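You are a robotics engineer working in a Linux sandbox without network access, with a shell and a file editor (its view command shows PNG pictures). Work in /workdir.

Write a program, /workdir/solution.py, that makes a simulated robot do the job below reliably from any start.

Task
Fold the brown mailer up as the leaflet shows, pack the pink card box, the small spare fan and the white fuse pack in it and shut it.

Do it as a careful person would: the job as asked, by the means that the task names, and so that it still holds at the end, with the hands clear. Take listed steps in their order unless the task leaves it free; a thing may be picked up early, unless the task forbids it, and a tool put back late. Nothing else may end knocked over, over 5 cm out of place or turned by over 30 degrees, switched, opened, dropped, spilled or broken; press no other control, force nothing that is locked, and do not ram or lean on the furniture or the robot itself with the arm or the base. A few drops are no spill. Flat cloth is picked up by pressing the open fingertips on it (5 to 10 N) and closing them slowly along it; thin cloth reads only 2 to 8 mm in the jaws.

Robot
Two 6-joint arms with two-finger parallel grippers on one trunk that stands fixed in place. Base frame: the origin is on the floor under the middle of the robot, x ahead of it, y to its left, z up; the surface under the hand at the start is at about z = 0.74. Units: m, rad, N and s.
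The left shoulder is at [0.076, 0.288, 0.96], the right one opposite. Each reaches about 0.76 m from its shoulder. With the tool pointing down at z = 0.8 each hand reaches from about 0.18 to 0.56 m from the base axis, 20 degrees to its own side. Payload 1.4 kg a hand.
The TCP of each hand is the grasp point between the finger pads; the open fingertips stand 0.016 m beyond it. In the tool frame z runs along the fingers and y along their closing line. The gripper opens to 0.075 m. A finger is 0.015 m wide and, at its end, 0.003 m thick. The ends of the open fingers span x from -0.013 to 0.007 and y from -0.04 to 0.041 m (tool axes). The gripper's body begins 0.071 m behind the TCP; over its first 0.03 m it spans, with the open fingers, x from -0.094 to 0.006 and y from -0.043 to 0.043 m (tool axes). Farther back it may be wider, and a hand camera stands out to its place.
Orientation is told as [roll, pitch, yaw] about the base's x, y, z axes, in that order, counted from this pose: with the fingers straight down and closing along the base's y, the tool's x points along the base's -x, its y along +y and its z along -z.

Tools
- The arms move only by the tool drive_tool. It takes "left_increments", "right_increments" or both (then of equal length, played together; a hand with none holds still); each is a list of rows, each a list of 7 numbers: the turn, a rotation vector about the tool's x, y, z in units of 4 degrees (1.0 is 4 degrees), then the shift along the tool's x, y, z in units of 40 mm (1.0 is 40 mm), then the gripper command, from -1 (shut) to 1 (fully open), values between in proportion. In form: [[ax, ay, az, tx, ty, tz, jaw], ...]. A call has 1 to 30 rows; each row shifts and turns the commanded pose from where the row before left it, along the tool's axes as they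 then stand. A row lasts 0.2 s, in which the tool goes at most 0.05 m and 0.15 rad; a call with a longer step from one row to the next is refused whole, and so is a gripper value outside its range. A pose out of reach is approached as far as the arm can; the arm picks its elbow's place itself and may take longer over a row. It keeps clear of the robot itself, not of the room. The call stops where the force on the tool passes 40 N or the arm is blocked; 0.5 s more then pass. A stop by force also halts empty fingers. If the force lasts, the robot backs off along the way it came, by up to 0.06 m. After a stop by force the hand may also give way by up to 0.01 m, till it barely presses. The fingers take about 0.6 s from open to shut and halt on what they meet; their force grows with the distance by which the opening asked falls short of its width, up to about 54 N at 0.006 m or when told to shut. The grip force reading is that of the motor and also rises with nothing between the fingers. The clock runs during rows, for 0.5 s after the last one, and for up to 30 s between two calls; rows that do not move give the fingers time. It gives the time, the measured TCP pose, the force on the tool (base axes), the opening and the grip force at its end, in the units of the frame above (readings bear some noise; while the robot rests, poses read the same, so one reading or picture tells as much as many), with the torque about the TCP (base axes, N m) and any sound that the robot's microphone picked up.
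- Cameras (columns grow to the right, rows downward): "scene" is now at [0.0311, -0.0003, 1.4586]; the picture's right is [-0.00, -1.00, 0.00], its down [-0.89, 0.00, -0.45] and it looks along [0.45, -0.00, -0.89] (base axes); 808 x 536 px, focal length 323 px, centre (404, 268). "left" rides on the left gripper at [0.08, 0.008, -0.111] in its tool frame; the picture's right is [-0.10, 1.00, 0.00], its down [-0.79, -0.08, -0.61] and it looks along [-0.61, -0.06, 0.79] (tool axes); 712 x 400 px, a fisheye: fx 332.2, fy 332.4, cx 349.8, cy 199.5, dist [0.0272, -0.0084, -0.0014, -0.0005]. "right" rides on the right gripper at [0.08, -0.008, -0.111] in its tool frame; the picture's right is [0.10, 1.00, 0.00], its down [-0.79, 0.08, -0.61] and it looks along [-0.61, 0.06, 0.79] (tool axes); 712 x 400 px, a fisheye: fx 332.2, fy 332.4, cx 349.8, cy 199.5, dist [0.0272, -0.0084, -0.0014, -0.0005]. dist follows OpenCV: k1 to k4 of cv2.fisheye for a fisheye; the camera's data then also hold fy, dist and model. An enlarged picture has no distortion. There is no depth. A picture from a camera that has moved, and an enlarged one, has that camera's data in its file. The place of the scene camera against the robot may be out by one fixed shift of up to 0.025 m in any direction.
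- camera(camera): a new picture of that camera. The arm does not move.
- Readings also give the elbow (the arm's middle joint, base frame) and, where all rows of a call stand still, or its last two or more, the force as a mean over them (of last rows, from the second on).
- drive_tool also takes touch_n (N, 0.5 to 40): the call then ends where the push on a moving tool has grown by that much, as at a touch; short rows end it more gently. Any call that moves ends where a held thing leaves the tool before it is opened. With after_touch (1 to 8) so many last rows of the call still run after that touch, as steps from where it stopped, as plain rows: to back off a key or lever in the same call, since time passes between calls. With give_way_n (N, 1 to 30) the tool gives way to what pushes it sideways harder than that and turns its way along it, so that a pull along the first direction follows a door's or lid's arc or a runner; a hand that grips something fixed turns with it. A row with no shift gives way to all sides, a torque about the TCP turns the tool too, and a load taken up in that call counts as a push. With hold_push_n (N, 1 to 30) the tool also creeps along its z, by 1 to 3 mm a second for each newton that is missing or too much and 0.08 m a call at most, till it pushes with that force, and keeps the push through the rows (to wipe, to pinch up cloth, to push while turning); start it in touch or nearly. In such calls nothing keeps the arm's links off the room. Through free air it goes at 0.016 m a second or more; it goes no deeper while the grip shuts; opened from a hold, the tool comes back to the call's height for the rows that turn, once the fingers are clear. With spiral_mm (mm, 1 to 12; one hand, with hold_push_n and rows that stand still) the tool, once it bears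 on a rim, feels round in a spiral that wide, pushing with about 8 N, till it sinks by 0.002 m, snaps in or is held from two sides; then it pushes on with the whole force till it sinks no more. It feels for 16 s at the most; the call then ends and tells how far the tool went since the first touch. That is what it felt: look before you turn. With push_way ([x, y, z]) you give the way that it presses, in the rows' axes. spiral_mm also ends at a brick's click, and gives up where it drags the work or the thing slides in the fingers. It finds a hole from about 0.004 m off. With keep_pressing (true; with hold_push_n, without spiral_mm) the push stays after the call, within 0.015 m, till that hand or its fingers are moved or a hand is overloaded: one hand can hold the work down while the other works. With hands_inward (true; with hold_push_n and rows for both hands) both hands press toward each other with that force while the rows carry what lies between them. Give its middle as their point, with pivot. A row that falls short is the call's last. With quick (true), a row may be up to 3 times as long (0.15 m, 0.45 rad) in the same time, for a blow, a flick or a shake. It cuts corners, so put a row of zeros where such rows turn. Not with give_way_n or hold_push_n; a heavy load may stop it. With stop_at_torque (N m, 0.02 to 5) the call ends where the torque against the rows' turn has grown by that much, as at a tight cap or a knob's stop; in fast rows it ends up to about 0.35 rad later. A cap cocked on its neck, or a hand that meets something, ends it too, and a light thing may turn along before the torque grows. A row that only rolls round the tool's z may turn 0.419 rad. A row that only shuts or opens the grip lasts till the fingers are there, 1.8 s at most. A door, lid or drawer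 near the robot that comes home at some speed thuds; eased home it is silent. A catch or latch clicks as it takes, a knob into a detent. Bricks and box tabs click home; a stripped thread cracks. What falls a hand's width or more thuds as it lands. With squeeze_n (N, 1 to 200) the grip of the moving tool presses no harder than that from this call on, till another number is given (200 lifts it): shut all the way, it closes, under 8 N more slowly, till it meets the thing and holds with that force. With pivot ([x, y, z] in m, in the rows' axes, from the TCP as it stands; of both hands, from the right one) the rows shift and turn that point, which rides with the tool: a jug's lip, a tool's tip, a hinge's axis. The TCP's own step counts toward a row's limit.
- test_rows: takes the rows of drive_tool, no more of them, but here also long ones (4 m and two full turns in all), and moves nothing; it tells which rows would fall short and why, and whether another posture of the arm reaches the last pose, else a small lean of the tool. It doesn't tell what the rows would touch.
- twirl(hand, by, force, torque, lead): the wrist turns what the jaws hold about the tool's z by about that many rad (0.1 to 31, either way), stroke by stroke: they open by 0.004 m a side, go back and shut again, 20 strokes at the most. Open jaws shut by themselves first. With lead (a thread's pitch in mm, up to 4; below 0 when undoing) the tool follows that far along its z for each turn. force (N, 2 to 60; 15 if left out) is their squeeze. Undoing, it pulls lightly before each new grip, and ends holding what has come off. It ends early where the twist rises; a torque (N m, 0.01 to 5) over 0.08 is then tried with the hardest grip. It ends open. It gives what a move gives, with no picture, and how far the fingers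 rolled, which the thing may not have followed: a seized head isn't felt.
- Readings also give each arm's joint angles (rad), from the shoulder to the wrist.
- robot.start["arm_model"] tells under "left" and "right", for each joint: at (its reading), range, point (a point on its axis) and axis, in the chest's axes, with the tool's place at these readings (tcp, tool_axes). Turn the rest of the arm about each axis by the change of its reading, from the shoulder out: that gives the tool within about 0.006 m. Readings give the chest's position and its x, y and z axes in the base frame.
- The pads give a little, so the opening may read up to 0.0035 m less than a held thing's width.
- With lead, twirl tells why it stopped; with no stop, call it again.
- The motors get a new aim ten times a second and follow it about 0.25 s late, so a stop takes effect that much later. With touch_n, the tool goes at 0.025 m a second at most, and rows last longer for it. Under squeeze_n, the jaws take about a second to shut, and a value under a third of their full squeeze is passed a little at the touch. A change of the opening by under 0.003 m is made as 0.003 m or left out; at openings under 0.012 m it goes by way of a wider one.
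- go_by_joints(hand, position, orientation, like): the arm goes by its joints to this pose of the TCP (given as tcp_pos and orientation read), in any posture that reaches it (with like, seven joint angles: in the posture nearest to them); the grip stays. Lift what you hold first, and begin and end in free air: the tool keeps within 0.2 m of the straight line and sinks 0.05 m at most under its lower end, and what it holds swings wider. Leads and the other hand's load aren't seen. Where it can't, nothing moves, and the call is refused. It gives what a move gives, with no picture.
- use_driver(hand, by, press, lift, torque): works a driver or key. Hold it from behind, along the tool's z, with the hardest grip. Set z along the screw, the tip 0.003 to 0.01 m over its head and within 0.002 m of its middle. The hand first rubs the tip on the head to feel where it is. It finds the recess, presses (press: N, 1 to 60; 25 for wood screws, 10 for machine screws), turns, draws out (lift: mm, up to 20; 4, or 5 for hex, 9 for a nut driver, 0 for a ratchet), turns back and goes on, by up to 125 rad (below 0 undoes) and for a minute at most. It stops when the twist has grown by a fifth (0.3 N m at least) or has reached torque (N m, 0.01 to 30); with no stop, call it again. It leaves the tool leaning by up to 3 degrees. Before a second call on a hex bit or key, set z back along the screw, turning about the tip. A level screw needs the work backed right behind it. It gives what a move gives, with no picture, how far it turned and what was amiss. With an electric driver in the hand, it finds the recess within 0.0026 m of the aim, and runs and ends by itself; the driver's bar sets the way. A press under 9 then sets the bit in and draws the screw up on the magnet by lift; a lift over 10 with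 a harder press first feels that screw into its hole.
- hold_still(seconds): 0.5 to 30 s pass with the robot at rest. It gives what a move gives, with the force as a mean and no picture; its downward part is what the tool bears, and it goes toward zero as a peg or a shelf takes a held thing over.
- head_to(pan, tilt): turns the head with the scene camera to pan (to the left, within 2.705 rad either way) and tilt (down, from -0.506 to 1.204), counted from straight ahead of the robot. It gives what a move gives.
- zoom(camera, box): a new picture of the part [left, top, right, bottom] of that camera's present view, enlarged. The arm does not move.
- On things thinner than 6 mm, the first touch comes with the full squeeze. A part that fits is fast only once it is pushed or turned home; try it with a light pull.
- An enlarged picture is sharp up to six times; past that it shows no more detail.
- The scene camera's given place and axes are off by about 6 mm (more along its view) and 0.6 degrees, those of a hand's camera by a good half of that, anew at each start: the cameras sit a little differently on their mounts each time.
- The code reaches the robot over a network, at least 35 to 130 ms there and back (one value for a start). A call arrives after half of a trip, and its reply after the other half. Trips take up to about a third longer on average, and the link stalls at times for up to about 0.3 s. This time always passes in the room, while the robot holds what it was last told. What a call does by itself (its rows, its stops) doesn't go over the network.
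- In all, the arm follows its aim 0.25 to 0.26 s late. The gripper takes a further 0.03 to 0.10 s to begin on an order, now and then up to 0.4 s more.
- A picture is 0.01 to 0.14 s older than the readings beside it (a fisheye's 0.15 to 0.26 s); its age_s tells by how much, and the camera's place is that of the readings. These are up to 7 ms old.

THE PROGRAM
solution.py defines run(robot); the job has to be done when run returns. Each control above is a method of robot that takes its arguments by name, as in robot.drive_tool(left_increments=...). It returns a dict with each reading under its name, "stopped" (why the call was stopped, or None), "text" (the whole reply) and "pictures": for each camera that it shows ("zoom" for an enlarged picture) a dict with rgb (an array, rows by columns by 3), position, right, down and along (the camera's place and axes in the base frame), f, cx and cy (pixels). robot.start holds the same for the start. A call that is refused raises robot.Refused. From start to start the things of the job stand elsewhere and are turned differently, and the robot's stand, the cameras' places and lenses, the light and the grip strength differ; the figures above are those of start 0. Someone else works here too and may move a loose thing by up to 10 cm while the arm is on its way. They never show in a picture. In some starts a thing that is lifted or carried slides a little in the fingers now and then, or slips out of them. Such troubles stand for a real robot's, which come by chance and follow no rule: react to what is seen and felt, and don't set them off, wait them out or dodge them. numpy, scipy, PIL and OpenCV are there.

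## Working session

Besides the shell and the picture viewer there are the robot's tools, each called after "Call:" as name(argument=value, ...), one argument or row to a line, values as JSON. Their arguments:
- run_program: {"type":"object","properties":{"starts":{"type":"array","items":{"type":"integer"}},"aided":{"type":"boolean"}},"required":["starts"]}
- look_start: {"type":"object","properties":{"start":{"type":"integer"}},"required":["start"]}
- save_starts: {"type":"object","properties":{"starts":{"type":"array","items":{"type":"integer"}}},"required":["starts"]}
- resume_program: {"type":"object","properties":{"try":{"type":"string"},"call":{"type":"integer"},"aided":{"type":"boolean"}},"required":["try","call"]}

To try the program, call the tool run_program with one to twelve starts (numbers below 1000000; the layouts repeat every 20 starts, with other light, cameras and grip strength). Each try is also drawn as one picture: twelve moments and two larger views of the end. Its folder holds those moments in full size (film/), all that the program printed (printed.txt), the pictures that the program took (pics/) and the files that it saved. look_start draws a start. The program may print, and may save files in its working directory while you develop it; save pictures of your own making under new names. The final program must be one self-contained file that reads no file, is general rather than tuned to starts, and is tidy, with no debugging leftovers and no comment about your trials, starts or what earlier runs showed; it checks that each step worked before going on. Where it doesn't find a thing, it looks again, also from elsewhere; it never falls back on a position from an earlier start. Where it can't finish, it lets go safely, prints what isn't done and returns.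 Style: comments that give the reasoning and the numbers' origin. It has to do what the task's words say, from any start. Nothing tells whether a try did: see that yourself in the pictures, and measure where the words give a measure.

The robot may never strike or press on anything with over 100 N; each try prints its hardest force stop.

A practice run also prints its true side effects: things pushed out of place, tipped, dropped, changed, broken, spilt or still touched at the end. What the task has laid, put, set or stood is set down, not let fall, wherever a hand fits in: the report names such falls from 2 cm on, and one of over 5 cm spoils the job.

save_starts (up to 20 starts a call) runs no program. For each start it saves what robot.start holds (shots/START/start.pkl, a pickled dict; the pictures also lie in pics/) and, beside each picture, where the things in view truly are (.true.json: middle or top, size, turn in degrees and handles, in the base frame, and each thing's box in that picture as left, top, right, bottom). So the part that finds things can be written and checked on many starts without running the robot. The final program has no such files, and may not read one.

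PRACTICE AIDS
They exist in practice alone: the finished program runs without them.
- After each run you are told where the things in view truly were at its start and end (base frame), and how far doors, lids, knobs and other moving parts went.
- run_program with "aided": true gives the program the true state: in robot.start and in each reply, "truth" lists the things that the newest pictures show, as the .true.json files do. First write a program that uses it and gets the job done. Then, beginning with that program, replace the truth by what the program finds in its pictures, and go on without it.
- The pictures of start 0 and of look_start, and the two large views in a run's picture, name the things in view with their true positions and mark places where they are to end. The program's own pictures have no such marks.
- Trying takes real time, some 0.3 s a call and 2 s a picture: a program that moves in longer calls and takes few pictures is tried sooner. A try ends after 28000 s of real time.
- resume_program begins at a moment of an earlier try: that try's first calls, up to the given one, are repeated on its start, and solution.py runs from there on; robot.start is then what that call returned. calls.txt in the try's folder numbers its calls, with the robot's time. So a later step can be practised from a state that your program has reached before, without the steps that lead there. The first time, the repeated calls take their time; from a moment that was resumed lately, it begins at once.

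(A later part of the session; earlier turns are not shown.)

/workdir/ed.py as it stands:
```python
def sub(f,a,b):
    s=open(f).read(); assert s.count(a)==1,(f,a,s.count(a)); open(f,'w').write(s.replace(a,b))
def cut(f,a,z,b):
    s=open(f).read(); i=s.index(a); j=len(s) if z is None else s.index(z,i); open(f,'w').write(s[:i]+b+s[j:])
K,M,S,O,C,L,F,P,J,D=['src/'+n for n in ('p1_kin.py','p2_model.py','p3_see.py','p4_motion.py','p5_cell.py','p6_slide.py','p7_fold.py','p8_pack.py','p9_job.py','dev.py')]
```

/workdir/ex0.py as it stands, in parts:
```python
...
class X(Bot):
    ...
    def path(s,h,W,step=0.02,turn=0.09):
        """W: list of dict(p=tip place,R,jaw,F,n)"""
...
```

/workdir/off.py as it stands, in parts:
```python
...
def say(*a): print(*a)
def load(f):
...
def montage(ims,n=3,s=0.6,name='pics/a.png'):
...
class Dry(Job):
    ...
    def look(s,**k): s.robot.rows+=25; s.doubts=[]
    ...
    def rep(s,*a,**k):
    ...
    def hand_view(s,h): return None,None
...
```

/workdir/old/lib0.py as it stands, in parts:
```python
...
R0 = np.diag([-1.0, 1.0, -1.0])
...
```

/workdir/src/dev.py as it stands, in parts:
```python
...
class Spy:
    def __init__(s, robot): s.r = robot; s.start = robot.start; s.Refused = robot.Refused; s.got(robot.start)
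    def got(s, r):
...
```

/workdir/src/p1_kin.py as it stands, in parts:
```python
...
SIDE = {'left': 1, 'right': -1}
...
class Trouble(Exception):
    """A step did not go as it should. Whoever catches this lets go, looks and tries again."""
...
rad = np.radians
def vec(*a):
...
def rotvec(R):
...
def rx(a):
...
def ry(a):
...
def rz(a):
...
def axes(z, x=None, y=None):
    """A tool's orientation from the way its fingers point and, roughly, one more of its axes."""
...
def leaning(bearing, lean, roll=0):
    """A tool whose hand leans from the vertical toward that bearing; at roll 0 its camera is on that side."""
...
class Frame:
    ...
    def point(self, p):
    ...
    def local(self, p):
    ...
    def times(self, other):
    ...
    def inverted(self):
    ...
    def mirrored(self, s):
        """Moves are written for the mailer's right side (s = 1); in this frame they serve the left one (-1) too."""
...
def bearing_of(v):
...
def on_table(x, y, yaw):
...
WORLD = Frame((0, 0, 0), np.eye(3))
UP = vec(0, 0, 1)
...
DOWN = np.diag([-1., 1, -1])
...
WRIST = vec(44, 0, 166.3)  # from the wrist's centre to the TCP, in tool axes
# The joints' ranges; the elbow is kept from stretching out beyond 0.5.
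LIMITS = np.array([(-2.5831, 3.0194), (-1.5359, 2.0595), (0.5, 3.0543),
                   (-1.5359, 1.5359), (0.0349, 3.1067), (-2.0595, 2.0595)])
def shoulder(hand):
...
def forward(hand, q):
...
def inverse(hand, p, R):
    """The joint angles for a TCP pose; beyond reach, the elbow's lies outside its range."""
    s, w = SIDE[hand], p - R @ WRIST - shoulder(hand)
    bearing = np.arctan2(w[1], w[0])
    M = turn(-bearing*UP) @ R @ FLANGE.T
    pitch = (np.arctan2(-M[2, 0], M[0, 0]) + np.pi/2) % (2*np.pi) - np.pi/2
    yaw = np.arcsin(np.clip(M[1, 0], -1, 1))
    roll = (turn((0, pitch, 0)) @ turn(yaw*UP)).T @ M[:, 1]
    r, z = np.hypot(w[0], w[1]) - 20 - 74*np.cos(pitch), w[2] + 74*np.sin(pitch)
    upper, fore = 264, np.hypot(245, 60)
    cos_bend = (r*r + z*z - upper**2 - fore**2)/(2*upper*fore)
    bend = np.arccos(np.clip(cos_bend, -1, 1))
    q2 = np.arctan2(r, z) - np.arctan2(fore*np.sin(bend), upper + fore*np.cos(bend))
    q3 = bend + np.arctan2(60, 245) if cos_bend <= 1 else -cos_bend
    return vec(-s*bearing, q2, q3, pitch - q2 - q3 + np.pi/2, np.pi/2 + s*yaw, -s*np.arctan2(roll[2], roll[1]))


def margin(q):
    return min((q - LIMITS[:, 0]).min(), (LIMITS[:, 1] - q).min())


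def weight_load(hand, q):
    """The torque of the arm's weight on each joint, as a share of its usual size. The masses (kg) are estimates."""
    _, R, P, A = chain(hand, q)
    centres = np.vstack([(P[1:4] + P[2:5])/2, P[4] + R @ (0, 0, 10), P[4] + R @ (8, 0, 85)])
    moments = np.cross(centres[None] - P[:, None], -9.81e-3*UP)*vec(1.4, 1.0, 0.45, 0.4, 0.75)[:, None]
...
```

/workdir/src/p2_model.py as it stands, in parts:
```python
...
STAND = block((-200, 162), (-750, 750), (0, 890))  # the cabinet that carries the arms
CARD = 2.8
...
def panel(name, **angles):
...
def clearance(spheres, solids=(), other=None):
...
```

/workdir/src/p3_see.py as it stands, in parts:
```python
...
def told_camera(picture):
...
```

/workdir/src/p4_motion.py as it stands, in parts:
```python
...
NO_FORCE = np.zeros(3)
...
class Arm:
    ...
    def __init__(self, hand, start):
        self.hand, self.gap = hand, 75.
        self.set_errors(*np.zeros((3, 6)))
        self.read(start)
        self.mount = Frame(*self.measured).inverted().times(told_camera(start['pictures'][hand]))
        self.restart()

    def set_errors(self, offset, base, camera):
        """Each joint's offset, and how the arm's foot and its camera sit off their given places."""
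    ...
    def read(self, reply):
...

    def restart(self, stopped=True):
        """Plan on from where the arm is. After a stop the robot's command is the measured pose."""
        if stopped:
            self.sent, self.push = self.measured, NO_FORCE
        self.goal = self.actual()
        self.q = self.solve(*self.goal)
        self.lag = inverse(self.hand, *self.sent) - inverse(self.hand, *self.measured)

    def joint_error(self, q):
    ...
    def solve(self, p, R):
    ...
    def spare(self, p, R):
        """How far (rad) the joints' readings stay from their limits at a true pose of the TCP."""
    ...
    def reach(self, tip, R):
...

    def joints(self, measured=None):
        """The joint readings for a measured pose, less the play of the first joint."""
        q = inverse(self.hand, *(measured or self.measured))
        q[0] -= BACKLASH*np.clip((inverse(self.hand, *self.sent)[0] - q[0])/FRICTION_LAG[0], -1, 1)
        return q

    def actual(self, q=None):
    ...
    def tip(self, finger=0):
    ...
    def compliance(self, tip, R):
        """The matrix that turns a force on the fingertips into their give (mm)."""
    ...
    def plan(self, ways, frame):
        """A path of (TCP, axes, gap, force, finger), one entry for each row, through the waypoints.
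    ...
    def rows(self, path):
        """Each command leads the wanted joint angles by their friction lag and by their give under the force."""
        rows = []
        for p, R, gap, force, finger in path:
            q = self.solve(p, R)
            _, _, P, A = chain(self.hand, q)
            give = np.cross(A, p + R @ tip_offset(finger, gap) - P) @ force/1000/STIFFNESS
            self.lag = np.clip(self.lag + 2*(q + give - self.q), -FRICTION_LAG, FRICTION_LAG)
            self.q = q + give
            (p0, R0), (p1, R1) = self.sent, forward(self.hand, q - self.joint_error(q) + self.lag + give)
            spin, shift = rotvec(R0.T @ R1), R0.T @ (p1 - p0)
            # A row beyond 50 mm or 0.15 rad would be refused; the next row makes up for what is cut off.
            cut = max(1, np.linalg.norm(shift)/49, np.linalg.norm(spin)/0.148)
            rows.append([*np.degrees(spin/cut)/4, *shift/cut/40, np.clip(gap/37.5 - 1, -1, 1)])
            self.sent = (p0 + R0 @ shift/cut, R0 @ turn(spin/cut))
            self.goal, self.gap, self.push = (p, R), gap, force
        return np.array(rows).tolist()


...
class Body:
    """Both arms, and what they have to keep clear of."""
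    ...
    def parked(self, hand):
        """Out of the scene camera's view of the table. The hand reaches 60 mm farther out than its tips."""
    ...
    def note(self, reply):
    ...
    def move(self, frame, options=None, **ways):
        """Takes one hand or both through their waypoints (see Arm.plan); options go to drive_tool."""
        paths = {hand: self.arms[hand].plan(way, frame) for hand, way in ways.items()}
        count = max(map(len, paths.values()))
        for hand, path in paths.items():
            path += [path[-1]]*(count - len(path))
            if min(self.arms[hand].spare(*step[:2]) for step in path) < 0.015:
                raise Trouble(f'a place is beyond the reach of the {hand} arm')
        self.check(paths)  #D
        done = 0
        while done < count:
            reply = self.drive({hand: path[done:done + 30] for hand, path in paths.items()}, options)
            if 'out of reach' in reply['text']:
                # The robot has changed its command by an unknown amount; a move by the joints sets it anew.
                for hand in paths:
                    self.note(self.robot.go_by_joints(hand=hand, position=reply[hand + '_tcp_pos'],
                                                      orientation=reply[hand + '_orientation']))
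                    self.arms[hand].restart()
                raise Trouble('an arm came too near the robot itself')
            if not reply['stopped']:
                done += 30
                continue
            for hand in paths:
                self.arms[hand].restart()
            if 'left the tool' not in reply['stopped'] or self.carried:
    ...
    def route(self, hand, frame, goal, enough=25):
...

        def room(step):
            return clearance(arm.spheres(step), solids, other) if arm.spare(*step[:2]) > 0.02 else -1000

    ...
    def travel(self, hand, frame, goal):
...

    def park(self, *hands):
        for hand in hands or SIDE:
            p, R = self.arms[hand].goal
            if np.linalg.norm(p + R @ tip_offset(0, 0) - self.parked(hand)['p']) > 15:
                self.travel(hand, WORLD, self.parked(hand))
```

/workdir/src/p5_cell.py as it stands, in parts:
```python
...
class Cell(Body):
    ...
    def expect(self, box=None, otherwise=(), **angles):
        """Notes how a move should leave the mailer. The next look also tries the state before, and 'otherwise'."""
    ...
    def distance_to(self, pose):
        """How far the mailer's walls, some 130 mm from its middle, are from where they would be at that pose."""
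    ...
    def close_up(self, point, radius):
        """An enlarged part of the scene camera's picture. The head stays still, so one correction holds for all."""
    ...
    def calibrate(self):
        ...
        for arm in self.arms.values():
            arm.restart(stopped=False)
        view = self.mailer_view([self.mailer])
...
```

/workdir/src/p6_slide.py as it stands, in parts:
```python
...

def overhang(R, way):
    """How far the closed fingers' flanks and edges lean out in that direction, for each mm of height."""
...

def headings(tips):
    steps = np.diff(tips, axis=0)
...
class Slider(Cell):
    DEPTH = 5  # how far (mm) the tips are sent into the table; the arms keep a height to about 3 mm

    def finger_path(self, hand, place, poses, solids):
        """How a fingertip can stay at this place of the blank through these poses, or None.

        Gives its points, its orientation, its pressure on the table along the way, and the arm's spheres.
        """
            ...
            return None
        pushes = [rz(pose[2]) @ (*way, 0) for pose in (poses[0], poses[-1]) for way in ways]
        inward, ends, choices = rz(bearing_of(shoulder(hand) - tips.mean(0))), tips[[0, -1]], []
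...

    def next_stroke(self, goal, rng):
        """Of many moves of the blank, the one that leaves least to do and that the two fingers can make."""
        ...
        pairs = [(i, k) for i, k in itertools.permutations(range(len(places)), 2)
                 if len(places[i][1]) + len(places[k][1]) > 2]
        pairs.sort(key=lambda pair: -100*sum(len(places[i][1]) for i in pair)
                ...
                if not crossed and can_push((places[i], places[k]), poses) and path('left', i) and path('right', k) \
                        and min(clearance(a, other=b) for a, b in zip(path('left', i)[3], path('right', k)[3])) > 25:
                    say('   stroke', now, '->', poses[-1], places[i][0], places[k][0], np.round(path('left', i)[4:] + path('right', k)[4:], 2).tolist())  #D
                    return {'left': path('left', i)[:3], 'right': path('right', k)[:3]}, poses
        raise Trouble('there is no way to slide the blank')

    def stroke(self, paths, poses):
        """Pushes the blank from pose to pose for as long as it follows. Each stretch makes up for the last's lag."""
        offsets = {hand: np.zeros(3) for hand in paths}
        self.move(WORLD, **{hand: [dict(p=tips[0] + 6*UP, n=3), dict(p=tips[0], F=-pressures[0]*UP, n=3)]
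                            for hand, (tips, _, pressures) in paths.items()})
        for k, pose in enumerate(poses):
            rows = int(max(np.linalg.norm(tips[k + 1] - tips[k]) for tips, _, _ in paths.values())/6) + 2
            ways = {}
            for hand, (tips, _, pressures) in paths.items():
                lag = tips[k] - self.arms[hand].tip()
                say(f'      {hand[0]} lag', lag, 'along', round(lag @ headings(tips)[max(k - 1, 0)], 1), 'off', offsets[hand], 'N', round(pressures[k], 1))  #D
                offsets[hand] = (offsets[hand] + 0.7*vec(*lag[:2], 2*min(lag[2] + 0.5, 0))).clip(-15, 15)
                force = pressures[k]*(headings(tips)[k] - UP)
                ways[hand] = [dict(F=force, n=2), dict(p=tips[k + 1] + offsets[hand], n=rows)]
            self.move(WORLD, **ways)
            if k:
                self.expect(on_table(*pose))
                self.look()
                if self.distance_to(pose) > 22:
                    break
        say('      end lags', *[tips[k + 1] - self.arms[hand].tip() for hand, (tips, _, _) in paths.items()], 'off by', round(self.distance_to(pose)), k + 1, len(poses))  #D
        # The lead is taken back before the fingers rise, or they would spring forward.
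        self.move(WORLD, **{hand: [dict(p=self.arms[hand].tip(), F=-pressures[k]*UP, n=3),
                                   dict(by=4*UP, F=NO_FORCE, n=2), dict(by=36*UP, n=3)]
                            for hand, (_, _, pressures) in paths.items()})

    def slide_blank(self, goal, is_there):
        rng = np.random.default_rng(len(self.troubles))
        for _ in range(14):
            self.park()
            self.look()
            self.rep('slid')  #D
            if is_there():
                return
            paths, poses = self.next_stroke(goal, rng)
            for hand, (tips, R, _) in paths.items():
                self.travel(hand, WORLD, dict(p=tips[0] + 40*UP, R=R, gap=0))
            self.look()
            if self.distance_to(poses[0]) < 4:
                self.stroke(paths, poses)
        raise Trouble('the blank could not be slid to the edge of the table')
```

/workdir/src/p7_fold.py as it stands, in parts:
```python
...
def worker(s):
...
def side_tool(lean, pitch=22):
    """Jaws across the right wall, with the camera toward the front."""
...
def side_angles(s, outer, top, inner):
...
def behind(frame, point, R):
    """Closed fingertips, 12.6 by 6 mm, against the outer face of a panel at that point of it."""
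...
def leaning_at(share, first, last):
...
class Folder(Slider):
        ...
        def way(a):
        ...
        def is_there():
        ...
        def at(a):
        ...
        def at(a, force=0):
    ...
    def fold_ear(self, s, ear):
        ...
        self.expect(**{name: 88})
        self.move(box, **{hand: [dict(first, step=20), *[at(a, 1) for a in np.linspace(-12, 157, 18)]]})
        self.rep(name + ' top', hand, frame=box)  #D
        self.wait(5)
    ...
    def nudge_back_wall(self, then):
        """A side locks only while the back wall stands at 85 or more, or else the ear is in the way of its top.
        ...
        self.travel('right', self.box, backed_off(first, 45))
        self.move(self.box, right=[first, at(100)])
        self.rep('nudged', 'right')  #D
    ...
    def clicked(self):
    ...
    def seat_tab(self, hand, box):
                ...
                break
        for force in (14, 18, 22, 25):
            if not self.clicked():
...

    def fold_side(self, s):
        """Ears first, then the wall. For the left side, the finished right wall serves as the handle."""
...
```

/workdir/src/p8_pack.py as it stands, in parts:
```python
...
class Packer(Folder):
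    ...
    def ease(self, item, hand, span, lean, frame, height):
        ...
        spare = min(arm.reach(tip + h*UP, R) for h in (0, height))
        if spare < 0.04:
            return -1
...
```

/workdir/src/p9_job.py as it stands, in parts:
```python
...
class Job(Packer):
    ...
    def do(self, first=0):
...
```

```bash
cd /workdir
cat > e_.py <<'E'
from ed import *
sub(K,"""# The joints' ranges; the elbow is kept from stretching out beyond 0.5.
LIMITS = np.array([(-2.5831, 3.0194), (-1.5359, 2.0595), (0.5, 3.0543),""","""STRAIGHT = np.arctan2(60, 245)  # the elbow's angle when the arm is stretched out
# The joints' ranges; the elbow is kept 0.14 short of straight.
LIMITS = np.array([(-2.5831, 3.0194), (-1.5359, 2.0595), (0.38, 3.0543),""")
sub(K,"""for a TCP pose; beyond reach, the elbow's lies outside its range.""","""for a TCP pose; beyond reach, those that stretch the arm toward it.""")
sub(K,"""    cos_bend = (r*r + z*z - upper**2 - fore**2)/(2*upper*fore)
    bend = np.arccos(np.clip(cos_bend, -1, 1))
""","""    bend = np.arccos(np.clip((r*r + z*z - upper**2 - fore**2)/(2*upper*fore), -1, 0.99))
""")
sub(K,"    q3 = bend + np.arctan2(60, 245) if cos_bend <= 1 else -cos_bend\n","    q3 = bend + STRAIGHT\n")
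sub(K,"""def margin(q):
    return min((q - LIMITS[:, 0]).min(), (LIMITS[:, 1] - q).min())
""",'''def margin(q):
    """How far (rad) the joints are from their limits. Of the reach that is left, 200 mm count as 1 rad."""
    return min((q - LIMITS[:, 0]).min(), (LIMITS[:, 1] - q).min(), 2.58*(0.9975 - np.cos((q[2] - STRAIGHT)/2)))


def within_limits(q):
    return np.clip(q, LIMITS[:, 0] + 0.01, LIMITS[:, 1] - 0.01)
''')
sub(O,"self.hand, self.gap = hand, 75.","self.hand, self.gap, self.trail, self.unsure = hand, 75., [], False")
sub(O,"        self.restart()\n\n    def set_errors","        self.restart(self.measured)\n\n    def set_errors")
cut(O,"    def restart(self","        self.goal = self.actual()",'''    def restart(self, sent):
        """Plan on from where the arm is, and from the pose that the robot now takes as its command."""
        self.sent, self.push = sent, NO_FORCE
''')
sub(O,"""    def joints(self, measured=None):""",'''    def miss(self, p, R):
        """By how much (mm) the joints' limits keep the TCP from a pose."""
        q = within_limits(self.solve(p, R) - self.offset) + self.offset
        return np.linalg.norm(self.base.point(forward(self.hand, q)[0]) - p)

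    def joints(self, measured=None):''')
sub(O,"        rows = []\n","        rows, self.trail = [], []\n")
sub(O,"""            (p0, R0), (p1, R1) = self.sent, forward(self.hand, q - self.joint_error(q) + self.lag + give)
""","""            p0, R0 = self.sent
            p1, R1 = forward(self.hand, within_limits(q - self.joint_error(q) + self.lag + give))
""")
sub(O,"""            self.goal, self.gap, self.push = (p, R), gap, force
""","""            self.trail.append(self.sent)
            self.goal, self.gap, self.push = (p, R), gap, force
""")
sub(O,"if min(self.arms[hand].spare(*step[:2]) for step in path) < 0.015:","if max(self.arms[hand].miss(*step[:2]) for step in path) > 12:")
cut(O,"                # The robot has changed its command","                raise Trouble('an arm came","""                # The call has ended at that row, with the command somewhat short of it. Parking sets it anew.
                row = int(re.search(r'out of reach.*?row (\\d+)', reply['text'])[1])
                for arm in map(self.arms.get, paths):
                    arm.restart(arm.trail[row - 1])
                    arm.unsure = True
""")
sub(O,"""            for hand in paths:
                self.arms[hand].restart()
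            if 'left""","""            for arm in map(self.arms.get, paths):
                arm.restart(arm.measured)  # this is what a stop makes of the robot's command
            if 'left""")
cut(O,"    def park(self",None,'''    def park(self, *hands):
        for hand in hands or SIDE:
            arm = self.arms[hand]
            if np.linalg.norm(arm.goal[0] + 16*arm.goal[1][:, 2] - self.parked(hand)['p']) > 15:
                self.travel(hand, WORLD, self.parked(hand))
            if arm.unsure:
                angles = Rotation.from_matrix(arm.sent[1] @ DOWN).as_euler('xyz')
                self.note(self.robot.go_by_joints(hand=hand, position=(arm.sent[0]/1000).tolist(),
                                                  orientation=angles.tolist()))
                arm.unsure = False

''')
sub(O,"if arm.spare(*step[:2]) > 0.02 else -1000","if arm.spare(*step[:2]) > tight else -1000")
sub(O,"""
        def room(step):""","""        tight = min(arm.spare(p, R0), 0.03) - 0.015

        def room(step):""")
sub(C,"arm.restart(stopped=False)","arm.restart(arm.sent)")
sub(P,"if spare < 0.04:","if spare < 0.025:")
# slide
cut(L,"def overhang(R","def headings",'''def tip_edges():
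    """Points along the edges of the closed fingers' last 13 mm, in tool axes."""
    end = np.array([(6.5, 3, 16), (6.5, -3, 16), (-6, -3, 16), (-6, 3, 16)])
    above = np.array([(6.5, 5.5, 3), (6.5, -5.5, 3), (-19, -5.5, 3), (-19, 5.5, 3)])
    return np.vstack([*np.linspace(end, np.roll(end, 1, 0), 80), *np.linspace(end, above, 80)])


TIP_EDGES = tip_edges()


def overhang(R, ways):
    """How far the fingers lean out over the card's top edge in the worst of these ways, for each mm of height."""
    points = TIP_EDGES @ R.T
    heights, ahead = points[:, 2] - points[:, 2].min(), points @ ways.T
    return (ahead[heights < CARD].max(0) - ahead[heights < CARD/2].max(0)).max()/(CARD/2)


''')
cut(L,"    DEPTH = 5","    def finger_path","""    PRESSURE = 2.2  # N on the table; with much less, the joints' friction may keep a tip off it

""")
sub(L,"Gives its points, its orientation, its pressure on the table along the way, and the arm's spheres.","Gives its points, its orientation and the arm's spheres along the way.")
cut(L,"        pushes = [rz(pose[2])","    def next_stroke",'''        pushes = np.array([rz(pose[2]) @ (*way, 0) for pose in (poses[0], poses[-1]) for way in ways])
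        inward, ends, choices = rz(bearing_of(shoulder(hand) - tips.mean(0))), tips[[0, -1]], []
        for lean, aside, roll in itertools.product((-10, 0, 7, 14, 22, 30), (0, 8, -8), range(-105, 106, 21)):
            R = inward @ ry(lean) @ rx(aside) @ leaning(0, 0, roll)
            # A face that hangs far over the card rides up on it.
            over = overhang(R, pushes)
            if over < 0.65 and all(arm.reach(tip, R) > 0.08 for tip in ends):
                # The table's friction, about as large as the pressure, must not pull the tip down into it:
                # then a small error in height would make the finger either jam or lose touch.
                give = min(UP @ arm.compliance(tip, R) @ (UP - way) for tip, way in zip(tips[1:], headings(tips)[1:]))
                if give > 1.6:
                    choices.append((min(give, 3) - 5*max(over, 0.25), R, over, give))
        for _, R, over, give in sorted(choices, key=lambda choice: -choice[0])[:4]:
            spheres = [arm.spheres((tip - 16*R[:, 2], R, 0)) for tip in tips]
            if all(arm.reach(tip, R) > 0.04 for tip in (*tips, *ends + 36*UP)) \\
                    and min(min(clearance(s, solids), clearance(s, [STAND]) - 12) for s in spheres) > 12:
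                return tips + (6.3*abs(R[2, 0]) + 3*abs(R[2, 1]))*UP, R, spheres, over, give
        return None

''')
sub(L,"def next_stroke(self, goal, rng):","def next_stroke(self, goal, rng, failed):")
sub(L,"if len(places[i][1]) + len(places[k][1]) > 2]","if len(places[i][1]) + len(places[k][1]) > 2 and not {('left', i), ('right', k)} & failed]")
sub(L,"zip(path('left', i)[3], path('right', k)[3])","zip(path('left', i)[2], path('right', k)[2])")
sub(L,"path('left', i)[4:] + path('right', k)[4:]","path('left', i)[3:] + path('right', k)[3:]")
sub(L,"return {'left': path('left', i)[:3], 'right': path('right', k)[:3]}, poses","return {'left': (*path('left', i)[:2], i), 'right': (*path('right', k)[:2], k)}, poses")
cut(L,"    def stroke(self",None,'''    def stroke(self, paths, poses):
        """Pushes the blank from pose to pose for as long as it follows; gives the hands that lost it."""
        offsets, down = {hand: np.zeros(3) for hand in paths}, -self.PRESSURE*UP
        self.move(WORLD, **{hand: [dict(p=tips[0] + 6*UP, n=3), dict(p=tips[0], F=down, n=3)]
                            for hand, tips in paths.items()})
        heights = {hand: self.arms[hand].tip()[2] for hand in paths}
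        for k, pose in enumerate(poses):
            rows = int(max(np.linalg.norm(tips[k + 1] - tips[k]) for tips in paths.values())/6) + 2
            ways = {}
            for hand, tips in paths.items():
                # Each stretch makes up for the lag of the last.
                lag = tips[k] - self.arms[hand].tip()
                say(f'      {hand[0]} lag', lag, 'along', round(lag @ headings(tips)[max(k - 1, 0)], 1), 'off', offsets[hand])  #D
                offsets[hand] = (offsets[hand] + 0.6*vec(*lag[:2], 2*min(lag[2] - 0.5, 0))).clip(-15, 15)
                ways[hand] = [dict(F=down + self.PRESSURE*headings(tips)[k], n=2),
                              dict(p=tips[k + 1] + offsets[hand], n=rows)]
            self.move(WORLD, **ways)
            if k:
                self.expect(on_table(*pose))
                self.look()
                if self.distance_to(pose) > 25:
                    break
        say('      end lags', *[tips[k + 1] - self.arms[hand].tip() for hand, tips in paths.items()], 'off by', round(self.distance_to(pose)), k + 1, len(poses))  #D
        riding = [hand for hand in paths if self.arms[hand].tip()[2] > heights[hand] + 1.8]
        # The lead is taken back before the fingers rise, or they would spring forward.
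        self.move(WORLD, **{hand: [dict(p=self.arms[hand].tip(), F=down, n=3), dict(by=4*UP, F=NO_FORCE, n=2),
                                   dict(by=26*UP, n=3)] for hand in paths})
        return riding or list(paths) if self.distance_to(pose) > 25 else []

    def slide_blank(self, goal, is_there):
        rng, failed = np.random.default_rng(len(self.troubles)), set()
        for _ in range(14):
            self.park()
            self.look()
            self.rep('slid')  #D
            if is_there():
                return
            fingers, poses = self.next_stroke(goal, rng, failed)
            for hand, (tips, R, _) in fingers.items():
                self.travel(hand, WORLD, dict(p=tips[0] + 30*UP, R=R, gap=0))
            self.look()
            if self.distance_to(poses[0]) < 4:
                lost = self.stroke({hand: finger[0] for hand, finger in fingers.items()}, poses)
                # A place where a finger has failed is not tried again till the blank lies otherwise.
                failed = failed if self.distance_to(poses[0]) < 50 else set()
                failed |= {(hand, fingers[hand][2]) for hand in lost}
        raise Trouble('the blank could not be slid to the edge of the table')

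''')
# sides
cut(F,"        for force in (14, 18, 22, 25):","    def fold_side",'''        for force in (12, 17, 21):
            if not self.clicked():
                self.move(box, dict(squeeze_n=13), **{hand: [dict(p=(85, 0, 12), F=-force*UP, n=3)]})
                self.rep(f'drag {force}', hand, frame=box)  #D
        self.move(box, **{hand: [dict(F=NO_FORCE), dict(gap=26, n=4), dict(p=(85, -15, 90))]})

    def press_wall(self, s):
        """Presses on the inner edge of the double wall's top. With the jaws ajar, one tip or the other finds it."""
        hand, box = worker(s), self.box.mirrored(s)
        above = dict(p=(82.5, -8, 92), R=side_tool(0), gap=3, f=0)
        if s > 0:
            self.nudge_back_wall([dict(above, p=(140, -8, 125), step=30), above])
            self.look()
            box = self.box
        else:
            self.travel(hand, box, above)
        offset = np.zeros(3)
        for height in (80, 74):
            self.move(box, dict(squeeze_n=200), **{hand: [dict(p=offset + (82.5, 0, height), step=4), dict(n=1)]})
            offset += ((82.5, 0, 0) - box.local(self.arms[hand].tip()))*(0.8, 0.8, 0)
            self.rep('over top', hand, frame=box)  #D
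        for force in (4, 8, 12, 16, 20):
            if not self.clicked():
                self.move(box, **{hand: [dict(p=offset + (82.5, 0, 69), F=-force*UP, n=3)]})
                self.rep(f'press {force}', hand, frame=box)  #D
        self.move(box, **{hand: [dict(F=NO_FORCE), dict(by=30*UP)]})
        self.expect(otherwise=[side_angles(s, 52, 41, 64)])
        self.park(hand)
        self.look(back=4, lid=6)

''')
sub(F,"first, at(100)])","first, at(98)])")
sub(F,"""        self.move(box, **{hand: [dict(first, step=20), *[at(a, 1) for a in np.linspace(-12, 157, 18)]]})
""","""        self.move(box, **{hand: [dict(first, step=20)]}); self.rep('first', hand, frame=box)  #D
        for a in (-12, 0, 15, 30): self.move(box, **{hand: [at(a, 1)]}); self.rep(f'ear {a} {at(a)["p"]}', hand, frame=box)  #D
        self.hand_view(hand); self.close_up(box.point((100, 50, 30)), 120)  #D
        self.move(box, **{hand: [*[at(a, 1) for a in np.linspace(40, 157, 13)]]})
""")
s=open('t2.py').read()
E
python3 e_.py; sed -i 's/^STOP=.*//' src/exp.py; cat > src/exp.py <<'E'
STOP = True
def run(robot):
    job = Job(Spy(robot)); job.resume(); job.do(6)
E
sh mk.sh 063_start12 s6; (timeout 550 python3 t2.py 0 20 > o1.txt 2>&1 &) ; sleep 1
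```

```text
runs/063_start12 336 905.6 s hold_still
```

Call:
resume_program(
  try="063_start12",
  call=336,
  aided=true,
)

```text
start 12: the program crashed; ended at 906 s after 0 calls; force stops 0; side effects: spares box front is still touched; picture: runs/064_start12/film.png
truly, at the start (base frame, m): brown mailer middle [0.495, -0.156, 0.741], turned 31.0 degrees; pink card box middle [0.505, -0.424, 0.748], turned 88.0 degrees; brown mailer inside top [0.493, -0.153, 0.743], turned 31.0 degrees; small spare fan middle [0.351, 0.165, 0.748], turned -77.0 degrees; white fuse pack middle [0.404, -0.495, 0.748], turned 62.0 degrees; brown mailer left lid wing middle [0.324, -0.068, 0.741], turned to 0.0 degrees (shut 90.0, open 0.0); brown mailer tuck flap middle [0.369, 0.051, 0.741], turned to -0.0 degrees (shut 90.0, open 0.0); brown mailer lid middle [0.41, -0.016, 0.741], turned to -0.0 degrees (shut 90.0, open 0.0); brown mailer left back ear middle [0.361, -0.142, 0.741], turned to 0.0 degrees (shut 90.0, open 0.0); brown mailer back wall middle [0.452, -0.085, 0.741], turned to -0.0 degrees (shut 90.0, open 0.0); brown mailer left inner wall middle [0.334, -0.254, 0.741], turned to -0.0 degrees (shut 90.0, open 0.0); brown mailer left wall top middle [0.363, -0.237, 0.741], turned to -0.0 degrees (shut 90.0, open 0.0); brown mailer left front ear middle [0.445, -0.282, 0.741], turned to -0.0 degrees (shut 90.0, open 0.0); brown mailer right lid wing middle [0.495, 0.036, 0.741], turned to 0.0 degrees (shut 90.0, open 0.0); brown mailer left outer wall middle [0.392, -0.218, 0.741], turned to -0.0 degrees (shut 90.0, open 0.0); brown mailer right back ear middle [0.545, -0.031, 0.741], turned to 0.0 degrees (shut 90.0, open 0.0)
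truly, at the end (base frame, m): brown mailer middle [0.46, 0.044, 0.742], turned -99.0 degrees; pink card box middle [0.505, -0.424, 0.748], turned 88.0 degrees; brown mailer inside top [0.463, 0.044, 0.743], turned -99.0 degrees; small spare fan middle [0.404, 0.354, 0.748], turned -90.0 degrees; white fuse pack middle [0.404, -0.495, 0.748], turned 62.0 degrees; brown mailer left front ear middle [0.425, 0.159, 0.772], turned to -0.2 degrees (shut 90.0, open 0.0); brown mailer front wall middle [0.408, 0.053, 0.773], turned to 87.9 degrees (shut 90.0, open 0.0); brown mailer left outer wall middle [0.479, 0.163, 0.742], turned to 0.7 degrees (shut 90.0, open 0.0); brown mailer left wall top middle [0.485, 0.197, 0.742], turned to 1.1 degrees (shut 90.0, open 0.0); brown mailer left back ear middle [0.535, 0.14, 0.771], turned to -17.6 degrees (shut 90.0, open 0.0); brown mailer back wall middle [0.511, 0.036, 0.773], turned to 88.3 degrees (shut 90.0, open 0.0); brown mailer left inner wall middle [0.49, 0.231, 0.744], turned to 1.2 degrees (shut 90.0, open 0.0); brown mailer left lid wing middle [0.546, 0.132, 0.851], turned to 0.1 degrees (shut 90.0, open 0.0); brown mailer right front ear middle [0.416, -0.035, 0.772], turned to 89.4 degrees (shut 90.0, open 0.0); brown mailer lid middle [0.529, 0.033, 0.851], turned to -18.8 degrees (shut 90.0, open 0.0); brown mailer right inner wall middle [0.446, -0.036, 0.775], turned to 97.5 degrees (shut 90.0, open 0.0)
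truly, parts that move: brown mailer left lid wing turns from 90 (shut) to 0 (open) degrees: 0 at the start, 0 to 0.2 on the way, 0.1 at the end; brown mailer tuck flap turns from 90 (shut) to 0 (open) degrees: -0 at the start, -0 to -0 on the way, 0 at the end; brown mailer lid turns from 90 (shut) to 0 (open) degrees: -0 at the start, -51.6 to 3.4 on the way, -18.8 at the end; brown mailer left back ear turns from 90 (shut) to 0 (open) degrees: 0 at the start, -43.7 to 0.2 on the way, -17.6 at the end; brown mailer back wall turns from 90 (shut) to 0 (open) degrees: -0 at the start, -0 to 146.9 on the way, 88.3 at the end; brown mailer left inner wall turns from 90 (shut) to 0 (open) degrees: -0 at the start, -0 to 1.3 on the way, 1.2 at the end; brown mailer left wall top turns from 90 (shut) to 0 (open) degrees: -0 at the start, -0 to 1.4 on the way, 1.1 at the end; brown mailer left front ear turns from 90 (shut) to 0 (open) degrees: -0 at the start, -7.4 to -0 on the way, -0.2 at the end
Traceback (most recent call last):
  File "solution.py", line 2050, in run
    job = Job(Spy(robot)); job.resume(); job.do(6)
  File "solution.py", line 1934, in __init__
    super().__init__(robot)
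    ~~~~~~~~~~~~~~~~^^^^^^^
  File "solution.py", line 878, in __init__
    super().__init__(robot)
    ~~~~~~~~~~~~~~~~^^^^^^^
  File "solution.py", line 762, in __init__
    self.arms = {hand: Arm(hand, robot.start) for hand in SIDE}
                       ~~~^^^^^^^^^^^^^^^^^^^
  File "solution.py", line 618, in __init__
    self.mount = Frame(*self.measured).inverted().times(told_camera(start['pictures'][hand]))
                                                                    ~~~~~~~~~~~~~~~~~^^^^^^
KeyError: 'left'
```

```bash
cd /workdir; cat > e_.py <<'E'
from ed import *
sub(D,"s.start = robot.start; s.Refused","s.start = dict(robot.start); s.start['pictures'] = {**{h: dict(position=(0, 0, 0), right=(1, 0, 0), down=(0, 1, 0), along=(0, 0, 1)) for h in SIDE}, **(robot.start.get('pictures') or {})}; s.Refused")
E
python3 e_.py; sh mk.sh 063_start12 s6; cut -c1-110 o1.txt
```

```text
runs/063_start12 336 905.6 s hold_still
0 250 [323.4 -16.2 -93.7] ok 1 2 [] 
1 350 [552.1 -87.7  70.4] ok 4 20 [] 
2 400 [ 495.9 -114.3 -109.4] ok 1 1 [] 
3 250 [ 373.9   47.8 -145.4] ok 1 1 [] 
4 300 [ 485.6  -53.8 -121. ] ok 1 1 [] 
5 300 [531.3   4.2  63.1] ok 3 7 [] 
6 350 [ 467.  -124.9 -107. ] ok 1 1 [] 
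7 300 [471.1 -17.  -84.2] ok 1 1 [] 
8 250 [384.2 -36.6 -80.6] ok 1 1 [] 
9 300 [ 414.5 -111.   -77.2] ok 1 1 [] 
10 250 [425.1 -63.3 -75. ] ok 1 1 [] 
11 250 [ 396.7  -75.9 -105.6] ok 1 1 [] 
12 300 [ 495.  -156.1   31.2] ok 3 9 [] 
13 350 [462.  120.5 -54.2] ok 1 1 [] 
14 300 [473.4  36.  -70.6] ok 1 2 [] 
15 350 [503.3 -23.1 105.2] ok 6 43 [] 
16 350 [ 477.    15.1 -111.6] ok 1 1 [] 
17 300 [ 467.     0.3 -179.9] ok 2 3 [] 
18 350 [443.4 -79.1 -79.5] ok 1 1 [] 
19 300 [425.   44.9 -93.7] ok 1 1 [] 
```

Call:
resume_program(
  try="063_start12",
  call=336,
  aided=true,
)

```text
start 12: the program ran to its end; ended at 978 s after 29 calls; force stops 0; side effects: spares box right side is still touched; spares box right inner is still touched; picture: runs/065_start12/film.png
truly, at the start (base frame, m): brown mailer middle [0.495, -0.156, 0.741], turned 31.0 degrees; pink card box middle [0.505, -0.424, 0.748], turned 88.0 degrees; brown mailer inside top [0.493, -0.153, 0.743], turned 31.0 degrees; small spare fan middle [0.351, 0.165, 0.748], turned -77.0 degrees; white fuse pack middle [0.404, -0.495, 0.748], turned 62.0 degrees; brown mailer left lid wing middle [0.324, -0.068, 0.741], turned to 0.0 degrees (shut 90.0, open 0.0); brown mailer tuck flap middle [0.369, 0.051, 0.741], turned to -0.0 degrees (shut 90.0, open 0.0); brown mailer lid middle [0.41, -0.016, 0.741], turned to -0.0 degrees (shut 90.0, open 0.0); brown mailer left back ear middle [0.361, -0.142, 0.741], turned to 0.0 degrees (shut 90.0, open 0.0); brown mailer back wall middle [0.452, -0.085, 0.741], turned to -0.0 degrees (shut 90.0, open 0.0); brown mailer left inner wall middle [0.334, -0.254, 0.741], turned to -0.0 degrees (shut 90.0, open 0.0); brown mailer left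 wall top middle [0.363, -0.237, 0.741], turned to -0.0 degrees (shut 90.0, open 0.0); brown mailer left front ear middle [0.445, -0.282, 0.741], turned to -0.0 degrees (shut 90.0, open 0.0); brown mailer right lid wing middle [0.495, 0.036, 0.741], turned to 0.0 degrees (shut 90.0, open 0.0); brown mailer left outer wall middle [0.392, -0.218, 0.741], turned to -0.0 degrees (shut 90.0, open 0.0); brown mailer right back ear middle [0.545, -0.031, 0.741], turned to 0.0 degrees (shut 90.0, open 0.0)
truly, at the end (base frame, m): brown mailer middle [0.469, -0.068, 0.741], turned -85.0 degrees; pink card box middle [0.505, -0.424, 0.748], turned 88.0 degrees; brown mailer inside top [0.473, -0.068, 0.743], turned -85.0 degrees; small spare fan middle [0.404, 0.354, 0.748], turned -90.0 degrees; brown mailer right inner wall middle [0.476, -0.149, 0.775], turned to 97.5 degrees (shut 90.0, open 0.0); brown mailer right outer wall middle [0.477, -0.156, 0.773], turned to 90.3 degrees (shut 90.0, open 0.0); brown mailer right wall top middle [0.477, -0.152, 0.805], turned to 82.9 degrees (shut 90.0, open 0.0); brown mailer right front ear middle [0.448, -0.155, 0.772], turned to 89.8 degrees (shut 90.0, open 0.0); brown mailer right back ear middle [0.507, -0.15, 0.772], turned to 89.8 degrees (shut 90.0, open 0.0); brown mailer front wall middle [0.418, -0.072, 0.773], turned to 89.3 degrees (shut 90.0, open 0.0); brown mailer right lid wing middle [0.549, -0.162, 0.851], turned to 0.4 degrees (shut 90.0, open 0.0); brown mailer back wall middle [0.522, -0.064, 0.773], turned to 87.9 degrees (shut 90.0, open 0.0); brown mailer lid middle [0.541, -0.062, 0.851], turned to -18.8 degrees (shut 90.0, open 0.0); brown mailer tuck flap middle [0.569, -0.06, 0.924], turned to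 -0.0 degrees (shut 90.0, open 0.0); brown mailer left front ear middle [0.409, 0.035, 0.772], turned to -0.2 degrees (shut 90.0, open 0.0); brown mailer left back ear middle [0.52, 0.043, 0.771], turned to -19.6 degrees (shut 90.0, open 0.0)
truly, parts that move: brown mailer left lid wing turns from 90 (shut) to 0 (open) degrees: 0 at the start, 0 to 2 on the way, 1.1 at the end; brown mailer tuck flap turns from 90 (shut) to 0 (open) degrees: -0 at the start, -0 to -0 on the way, -0 at the end; brown mailer lid turns from 90 (shut) to 0 (open) degrees: -0 at the start, -18.8 to -0 on the way, -18.8 at the end; brown mailer left back ear turns from 90 (shut) to 0 (open) degrees: 0 at the start, -19.6 to 0 on the way, -19.6 at the end; brown mailer back wall turns from 90 (shut) to 0 (open) degrees: -0 at the start, -0 to 88.7 on the way, 87.9 at the end; brown mailer left inner wall turns from 90 (shut) to 0 (open) degrees: -0 at the start, -0 to 1.2 on the way, 1 at the end; brown mailer left wall top turns from 90 (shut) to 0 (open) degrees: -0 at the start, -0 to 1.1 on the way, 0.9 at the end; brown mailer left front ear turns from 90 (shut) to 0 (open) degrees: -0 at the start, -0.2 to -0 on the way, -0.2 at the end
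```

```bash
cd /workdir; cut -c1-150 runs/065_start12/log.txt | sed -n 4,20p; ls runs/065_start12/pics | grep png | tr '\n' ' '; python3 - <<'E'
from off import *
d='runs/065_start12/pics/'
fs=sorted(glob.glob(d+'*.png')); i=[k for k,f in enumerate(fs) if 'left' in f][-1]
montage([cv2.imread(f)[...,::-1] for f in fs[i:i+2]],2,0.8)
E
```

```text
919 pinched wall r[86,-3,30] g8.5 F[-4,4,-1] x=459 y=45 yaw=-99 front=88 beL=-18 back=88 lid=-19 innerR=98 topR=82 beR=90 feR=89 outerR=90
935 carried r[85,0,30] g8.5 F[0,-2,-2] y=-59 yaw=-81
   held [456.4 -60.5 -80.6]
   seen #4 wrong52 n196 x=460(+0.2~0.1) y=-60(-1.0~0.1) yaw=-81(-0.2~0.1) back=89(+0.5~0.6) lid=-18(+0.5~1.3)
949 first l[92,123,81] g0.0 F[-2,-1,-2] 
951 ear -12 [117.5  67.3  26.1] l[98,86,72] g0.0 F[1,-5,0] 
952 ear 0 [120.   60.2  26.3] l[99,79,71] g0.0 F[0,-7,2] 
952 ear 15 [120.9  50.6  26.4] l[98,68,71] g0.0 F[0,-7,2] 
954 ear 30 [119.1  41.   26.6] l[97,59,71] g0.0 F[1,-4,1] wingL=2
960 back_earL top l[66,76,62] g0.0 F[-10,4,-4] x=473 y=-68 yaw=-87 beL=-20
   seen #7 wrong111 n205 x=470(+0.7~0.1) y=-69(-1.4~0.1) yaw=-86(-0.7~0.1) beL=-19(+1.0~0.6) back=89(+1.5~0.4) lid=-21(-2.3~1.0)
978 TROUBLE an ear does not stay folded l[-480,-210,196] g0.0 F[0,-4,-2] r[84,-5,27] g8.7 F[-1,-2,-13] x=469 yaw=-85
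['do:1971', '<lambda>:1944', 'fold_side:1662', 'fold_ear:1543']
387_scene.png 388_zoom.png 391_zoom.png 398_zoom.png 409_left.png 410_zoom.png 416_zoom.png 
```

View /workdir/pics/a.png

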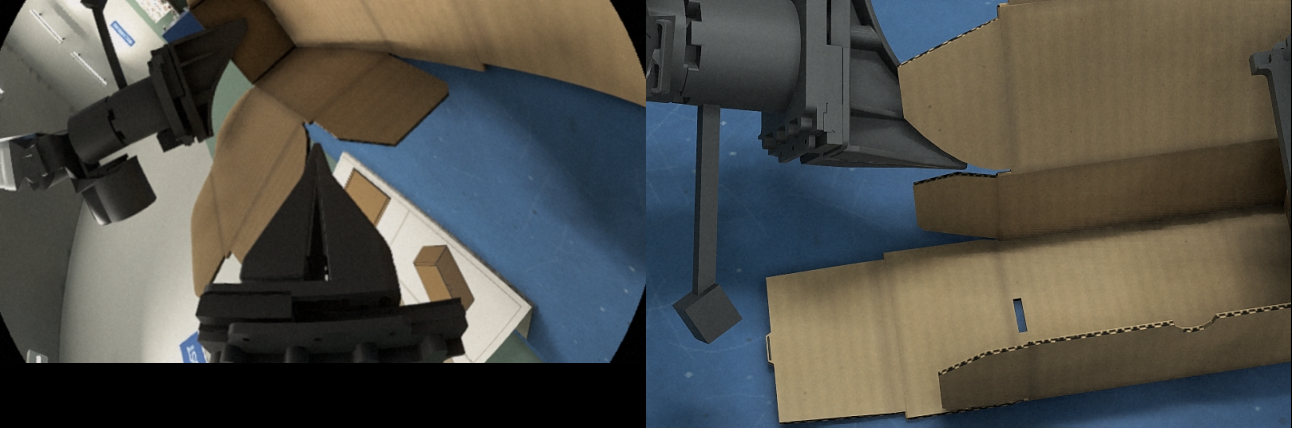

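```bash
cd /workdir; tail -22 runs/065_start12/calls.txt | cut -c1-140 | head -12; python3 - <<'E'
from off import *
np.set_printoptions(precision=2)
c=Dry(12); a=c.arms['left']; pic=load('runs/065_start12/pics/409_left.png')
t=told_camera(pic).times(a.mount.inverted()); print('measured q',inverse('left',t.origin,t.R), t.origin)
box=on_table(460,-60,-81).mirrored(-1)
for ang in (-30,30):
  fr=panel('back_earR',front=85,back=89,back_earR=ang); w=behind(fr,(120,76.5),leaning_at(ang/160,(6,60,60),(-36,60,88)))
  p,R=a.plan([dict(w,n=1)],box)[-1][:2]; print('planned',inverse('left',p,R),p)
print(pickle.load(open('shots/12/start.pkl','rb'))['arm_model']['left'])
E
```

```text
344 923.9 s drive_tool
345 930.6 s drive_tool
346 931.4 s drive_tool
347 935.0 s drive_tool
348 935.0 s zoom
349 937.2 s drive_tool
350 944.0 s drive_tool
351 947.6 s drive_tool
352 948.8 s drive_tool
353 950.6 s drive_tool
354 951.6 s drive_tool
355 952.5 s drive_tool
measured q [ 0.2   0.87  1.68 -0.14  0.58  0.33] [502.01  60.96 819.58]
planned [ 0.18  1.1   1.27  0.39  0.57 -0.08] [517.15  75.77 773.97]
planned [ 0.19  0.92  1.72 -0.06  0.64  0.24] [479.25  77.65 774.59]
{'at': [0.88314, 0.5154, 0.0, 1.27217, 1.33657, 1.57917, 0.87685], 'range': [[-2.58309, 3.01942], [-1.53589, 2.05949], [0.0, 0.0], [0.03491, 3.05433], [-1.53589, 1.53589], [0.03491, 3.10669], [-2.05949, 2.05949]], 'point': [[0.06, 0.3, -0.0409], [0.0727, 0.2845, 0.0], [0.0727, 0.2845, 0.0], [0.1553, 0.184, 0.2297], [0.3153, -0.0109, 0.2356], [0.3412, -0.0424, 0.1623], [0.3168, -0.0121, 0.1263]], 'axis': [[0.0, 0.0, -1.0], [0.7727, 0.6347, 0.0], [0.0, 0.0, 0.0], [0.7727, 0.6347, 0.0], [0.7727, 0.6347, 0.0], [0.6346, -0.7726, 0.0174], [-0.0175, 0.0082, 0.9998]], 'slides': [False, False, False, False, False, False, False], 'tcp': [0.2751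, -0.0129, -0.0054], 'tool_axes': [[-0.9998, 0.0061, -0.0175], [0.0063, 0.9999, -0.0081], [0.0175, -0.0082, -0.9998]]}
```

```bash
cd /workdir; cat > src/exp.py <<'E'
STOP = True
_d = Body.drive
def drive(s, paths, options=None):
    r = _d(s, paths, options)
    say('  drive', NOW['t'], {h: len(p) for h, p in paths.items()}, options, *[f"{h[0]} {a.measured[0]-a.sent[0]} {100*rotvec(a.measured[1]@a.sent[1].T)}" for h, a in s.arms.items()], '|', ' / '.join(l[:150] for l in r['text'].split('\n') if not re.match(r'(left|right)_|time|chest|head', l))[:260])
    if NOW['t'] > 948: raise SystemExit
    return r
Body.drive = drive
def run(robot):
    job = Job(Spy(robot)); job.resume()
    try: job.do(6)
    except SystemExit: pass
E
sh mk.sh 063_start12 s6
```

```text
runs/063_start12 336 905.6 s hold_still
```

Call:
resume_program(
  try="063_start12",
  call=336,
  aided=true,
)

```text
start 12: the program ran to its end; ended at 949 s after 16 calls; force stops 0; side effects: spares box right side is still touched; spares box right inner is still touched; picture: runs/066_start12/film.png
truly, at the start (base frame, m): brown mailer middle [0.495, -0.156, 0.741], turned 31.0 degrees; pink card box middle [0.505, -0.424, 0.748], turned 88.0 degrees; brown mailer inside top [0.493, -0.153, 0.743], turned 31.0 degrees; small spare fan middle [0.351, 0.165, 0.748], turned -77.0 degrees; white fuse pack middle [0.404, -0.495, 0.748], turned 62.0 degrees; brown mailer left lid wing middle [0.324, -0.068, 0.741], turned to 0.0 degrees (shut 90.0, open 0.0); brown mailer tuck flap middle [0.369, 0.051, 0.741], turned to -0.0 degrees (shut 90.0, open 0.0); brown mailer lid middle [0.41, -0.016, 0.741], turned to -0.0 degrees (shut 90.0, open 0.0); brown mailer left back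 ear middle [0.361, -0.142, 0.741], turned to 0.0 degrees (shut 90.0, open 0.0); brown mailer back wall middle [0.452, -0.085, 0.741], turned to -0.0 degrees (shut 90.0, open 0.0); brown mailer left inner wall middle [0.334, -0.254, 0.741], turned to -0.0 degrees (shut 90.0, open 0.0); brown mailer left wall top middle [0.363, -0.237, 0.741], turned to -0.0 degrees (shut 90.0, open 0.0); brown mailer left front ear middle [0.445, -0.282, 0.741], turned to -0.0 degrees (shut 90.0, open 0.0); brown mailer right lid wing middle [0.495, 0.036, 0.741], turned to 0.0 degrees (shut 90.0, open 0.0); brown mailer left outer wall middle [0.392, -0.218, 0.741], turned to -0.0 degrees (shut 90.0, open 0.0); brown mailer right back ear middle [0.545, -0.031, 0.741], turned to 0.0 degrees (shut 90.0, open 0.0)
truly, at the end (base frame, m): brown mailer middle [0.459, -0.059, 0.742], turned -81.0 degrees; pink card box middle [0.505, -0.424, 0.748], turned 88.0 degrees; brown mailer inside top [0.463, -0.059, 0.743], turned -81.0 degrees; small spare fan middle [0.404, 0.354, 0.748], turned -90.0 degrees; brown mailer right inner wall middle [0.473, -0.14, 0.775], turned to 98.1 degrees (shut 90.0, open 0.0); brown mailer right outer wall middle [0.474, -0.147, 0.773], turned to 90.0 degrees (shut 90.0, open 0.0); brown mailer right wall top middle [0.473, -0.143, 0.805], turned to 82.4 degrees (shut 90.0, open 0.0); brown mailer right front ear middle [0.444, -0.148, 0.772], turned to 89.5 degrees (shut 90.0, open 0.0); brown mailer right back ear middle [0.502, -0.139, 0.772], turned to 89.5 degrees (shut 90.0, open 0.0); brown mailer left lid wing middle [0.512, 0.05, 0.852], turned to 0.1 degrees (shut 90.0, open 0.0); brown mailer left back ear middle [0.5, 0.055, 0.772], turned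 to -17.7 degrees (shut 90.0, open 0.0); brown mailer front wall middle [0.408, -0.068, 0.773], turned to 88.9 degrees (shut 90.0, open 0.0); brown mailer right lid wing middle [0.545, -0.147, 0.851], turned to 0.4 degrees (shut 90.0, open 0.0); brown mailer back wall middle [0.511, -0.051, 0.773], turned to 88.6 degrees (shut 90.0, open 0.0); brown mailer lid middle [0.529, -0.048, 0.852], turned to -18.8 degrees (shut 90.0, open 0.0); brown mailer tuck flap middle [0.555, -0.044, 0.925], turned to -0.0 degrees (shut 90.0, open 0.0)
truly, parts that move: brown mailer left lid wing turns from 90 (shut) to 0 (open) degrees: 0 at the start, 0 to 0.1 on the way, 0.1 at the end; brown mailer tuck flap turns from 90 (shut) to 0 (open) degrees: -0 at the start, -0 to -0 on the way, -0 at the end; brown mailer lid turns from 90 (shut) to 0 (open) degrees: -0 at the start, -18.8 to -0 on the way, -18.8 at the end; brown mailer left back ear turns from 90 (shut) to 0 (open) degrees: 0 at the start, -17.7 to 0 on the way, -17.7 at the end; brown mailer back wall turns from 90 (shut) to 0 (open) degrees: -0 at the start, -0 to 88.6 on the way, 88.6 at the end; brown mailer left inner wall turns from 90 (shut) to 0 (open) degrees: -0 at the start, -0 to 1.2 on the way, 1.2 at the end; brown mailer left wall top turns from 90 (shut) to 0 (open) degrees: -0 at the start, -0 to 1.1 on the way, 1 at the end; brown mailer left front ear turns from 90 (shut) to 0 (open) degrees: -0 at the start, -0.2 to -0 on the way, -0.2 at the end
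```

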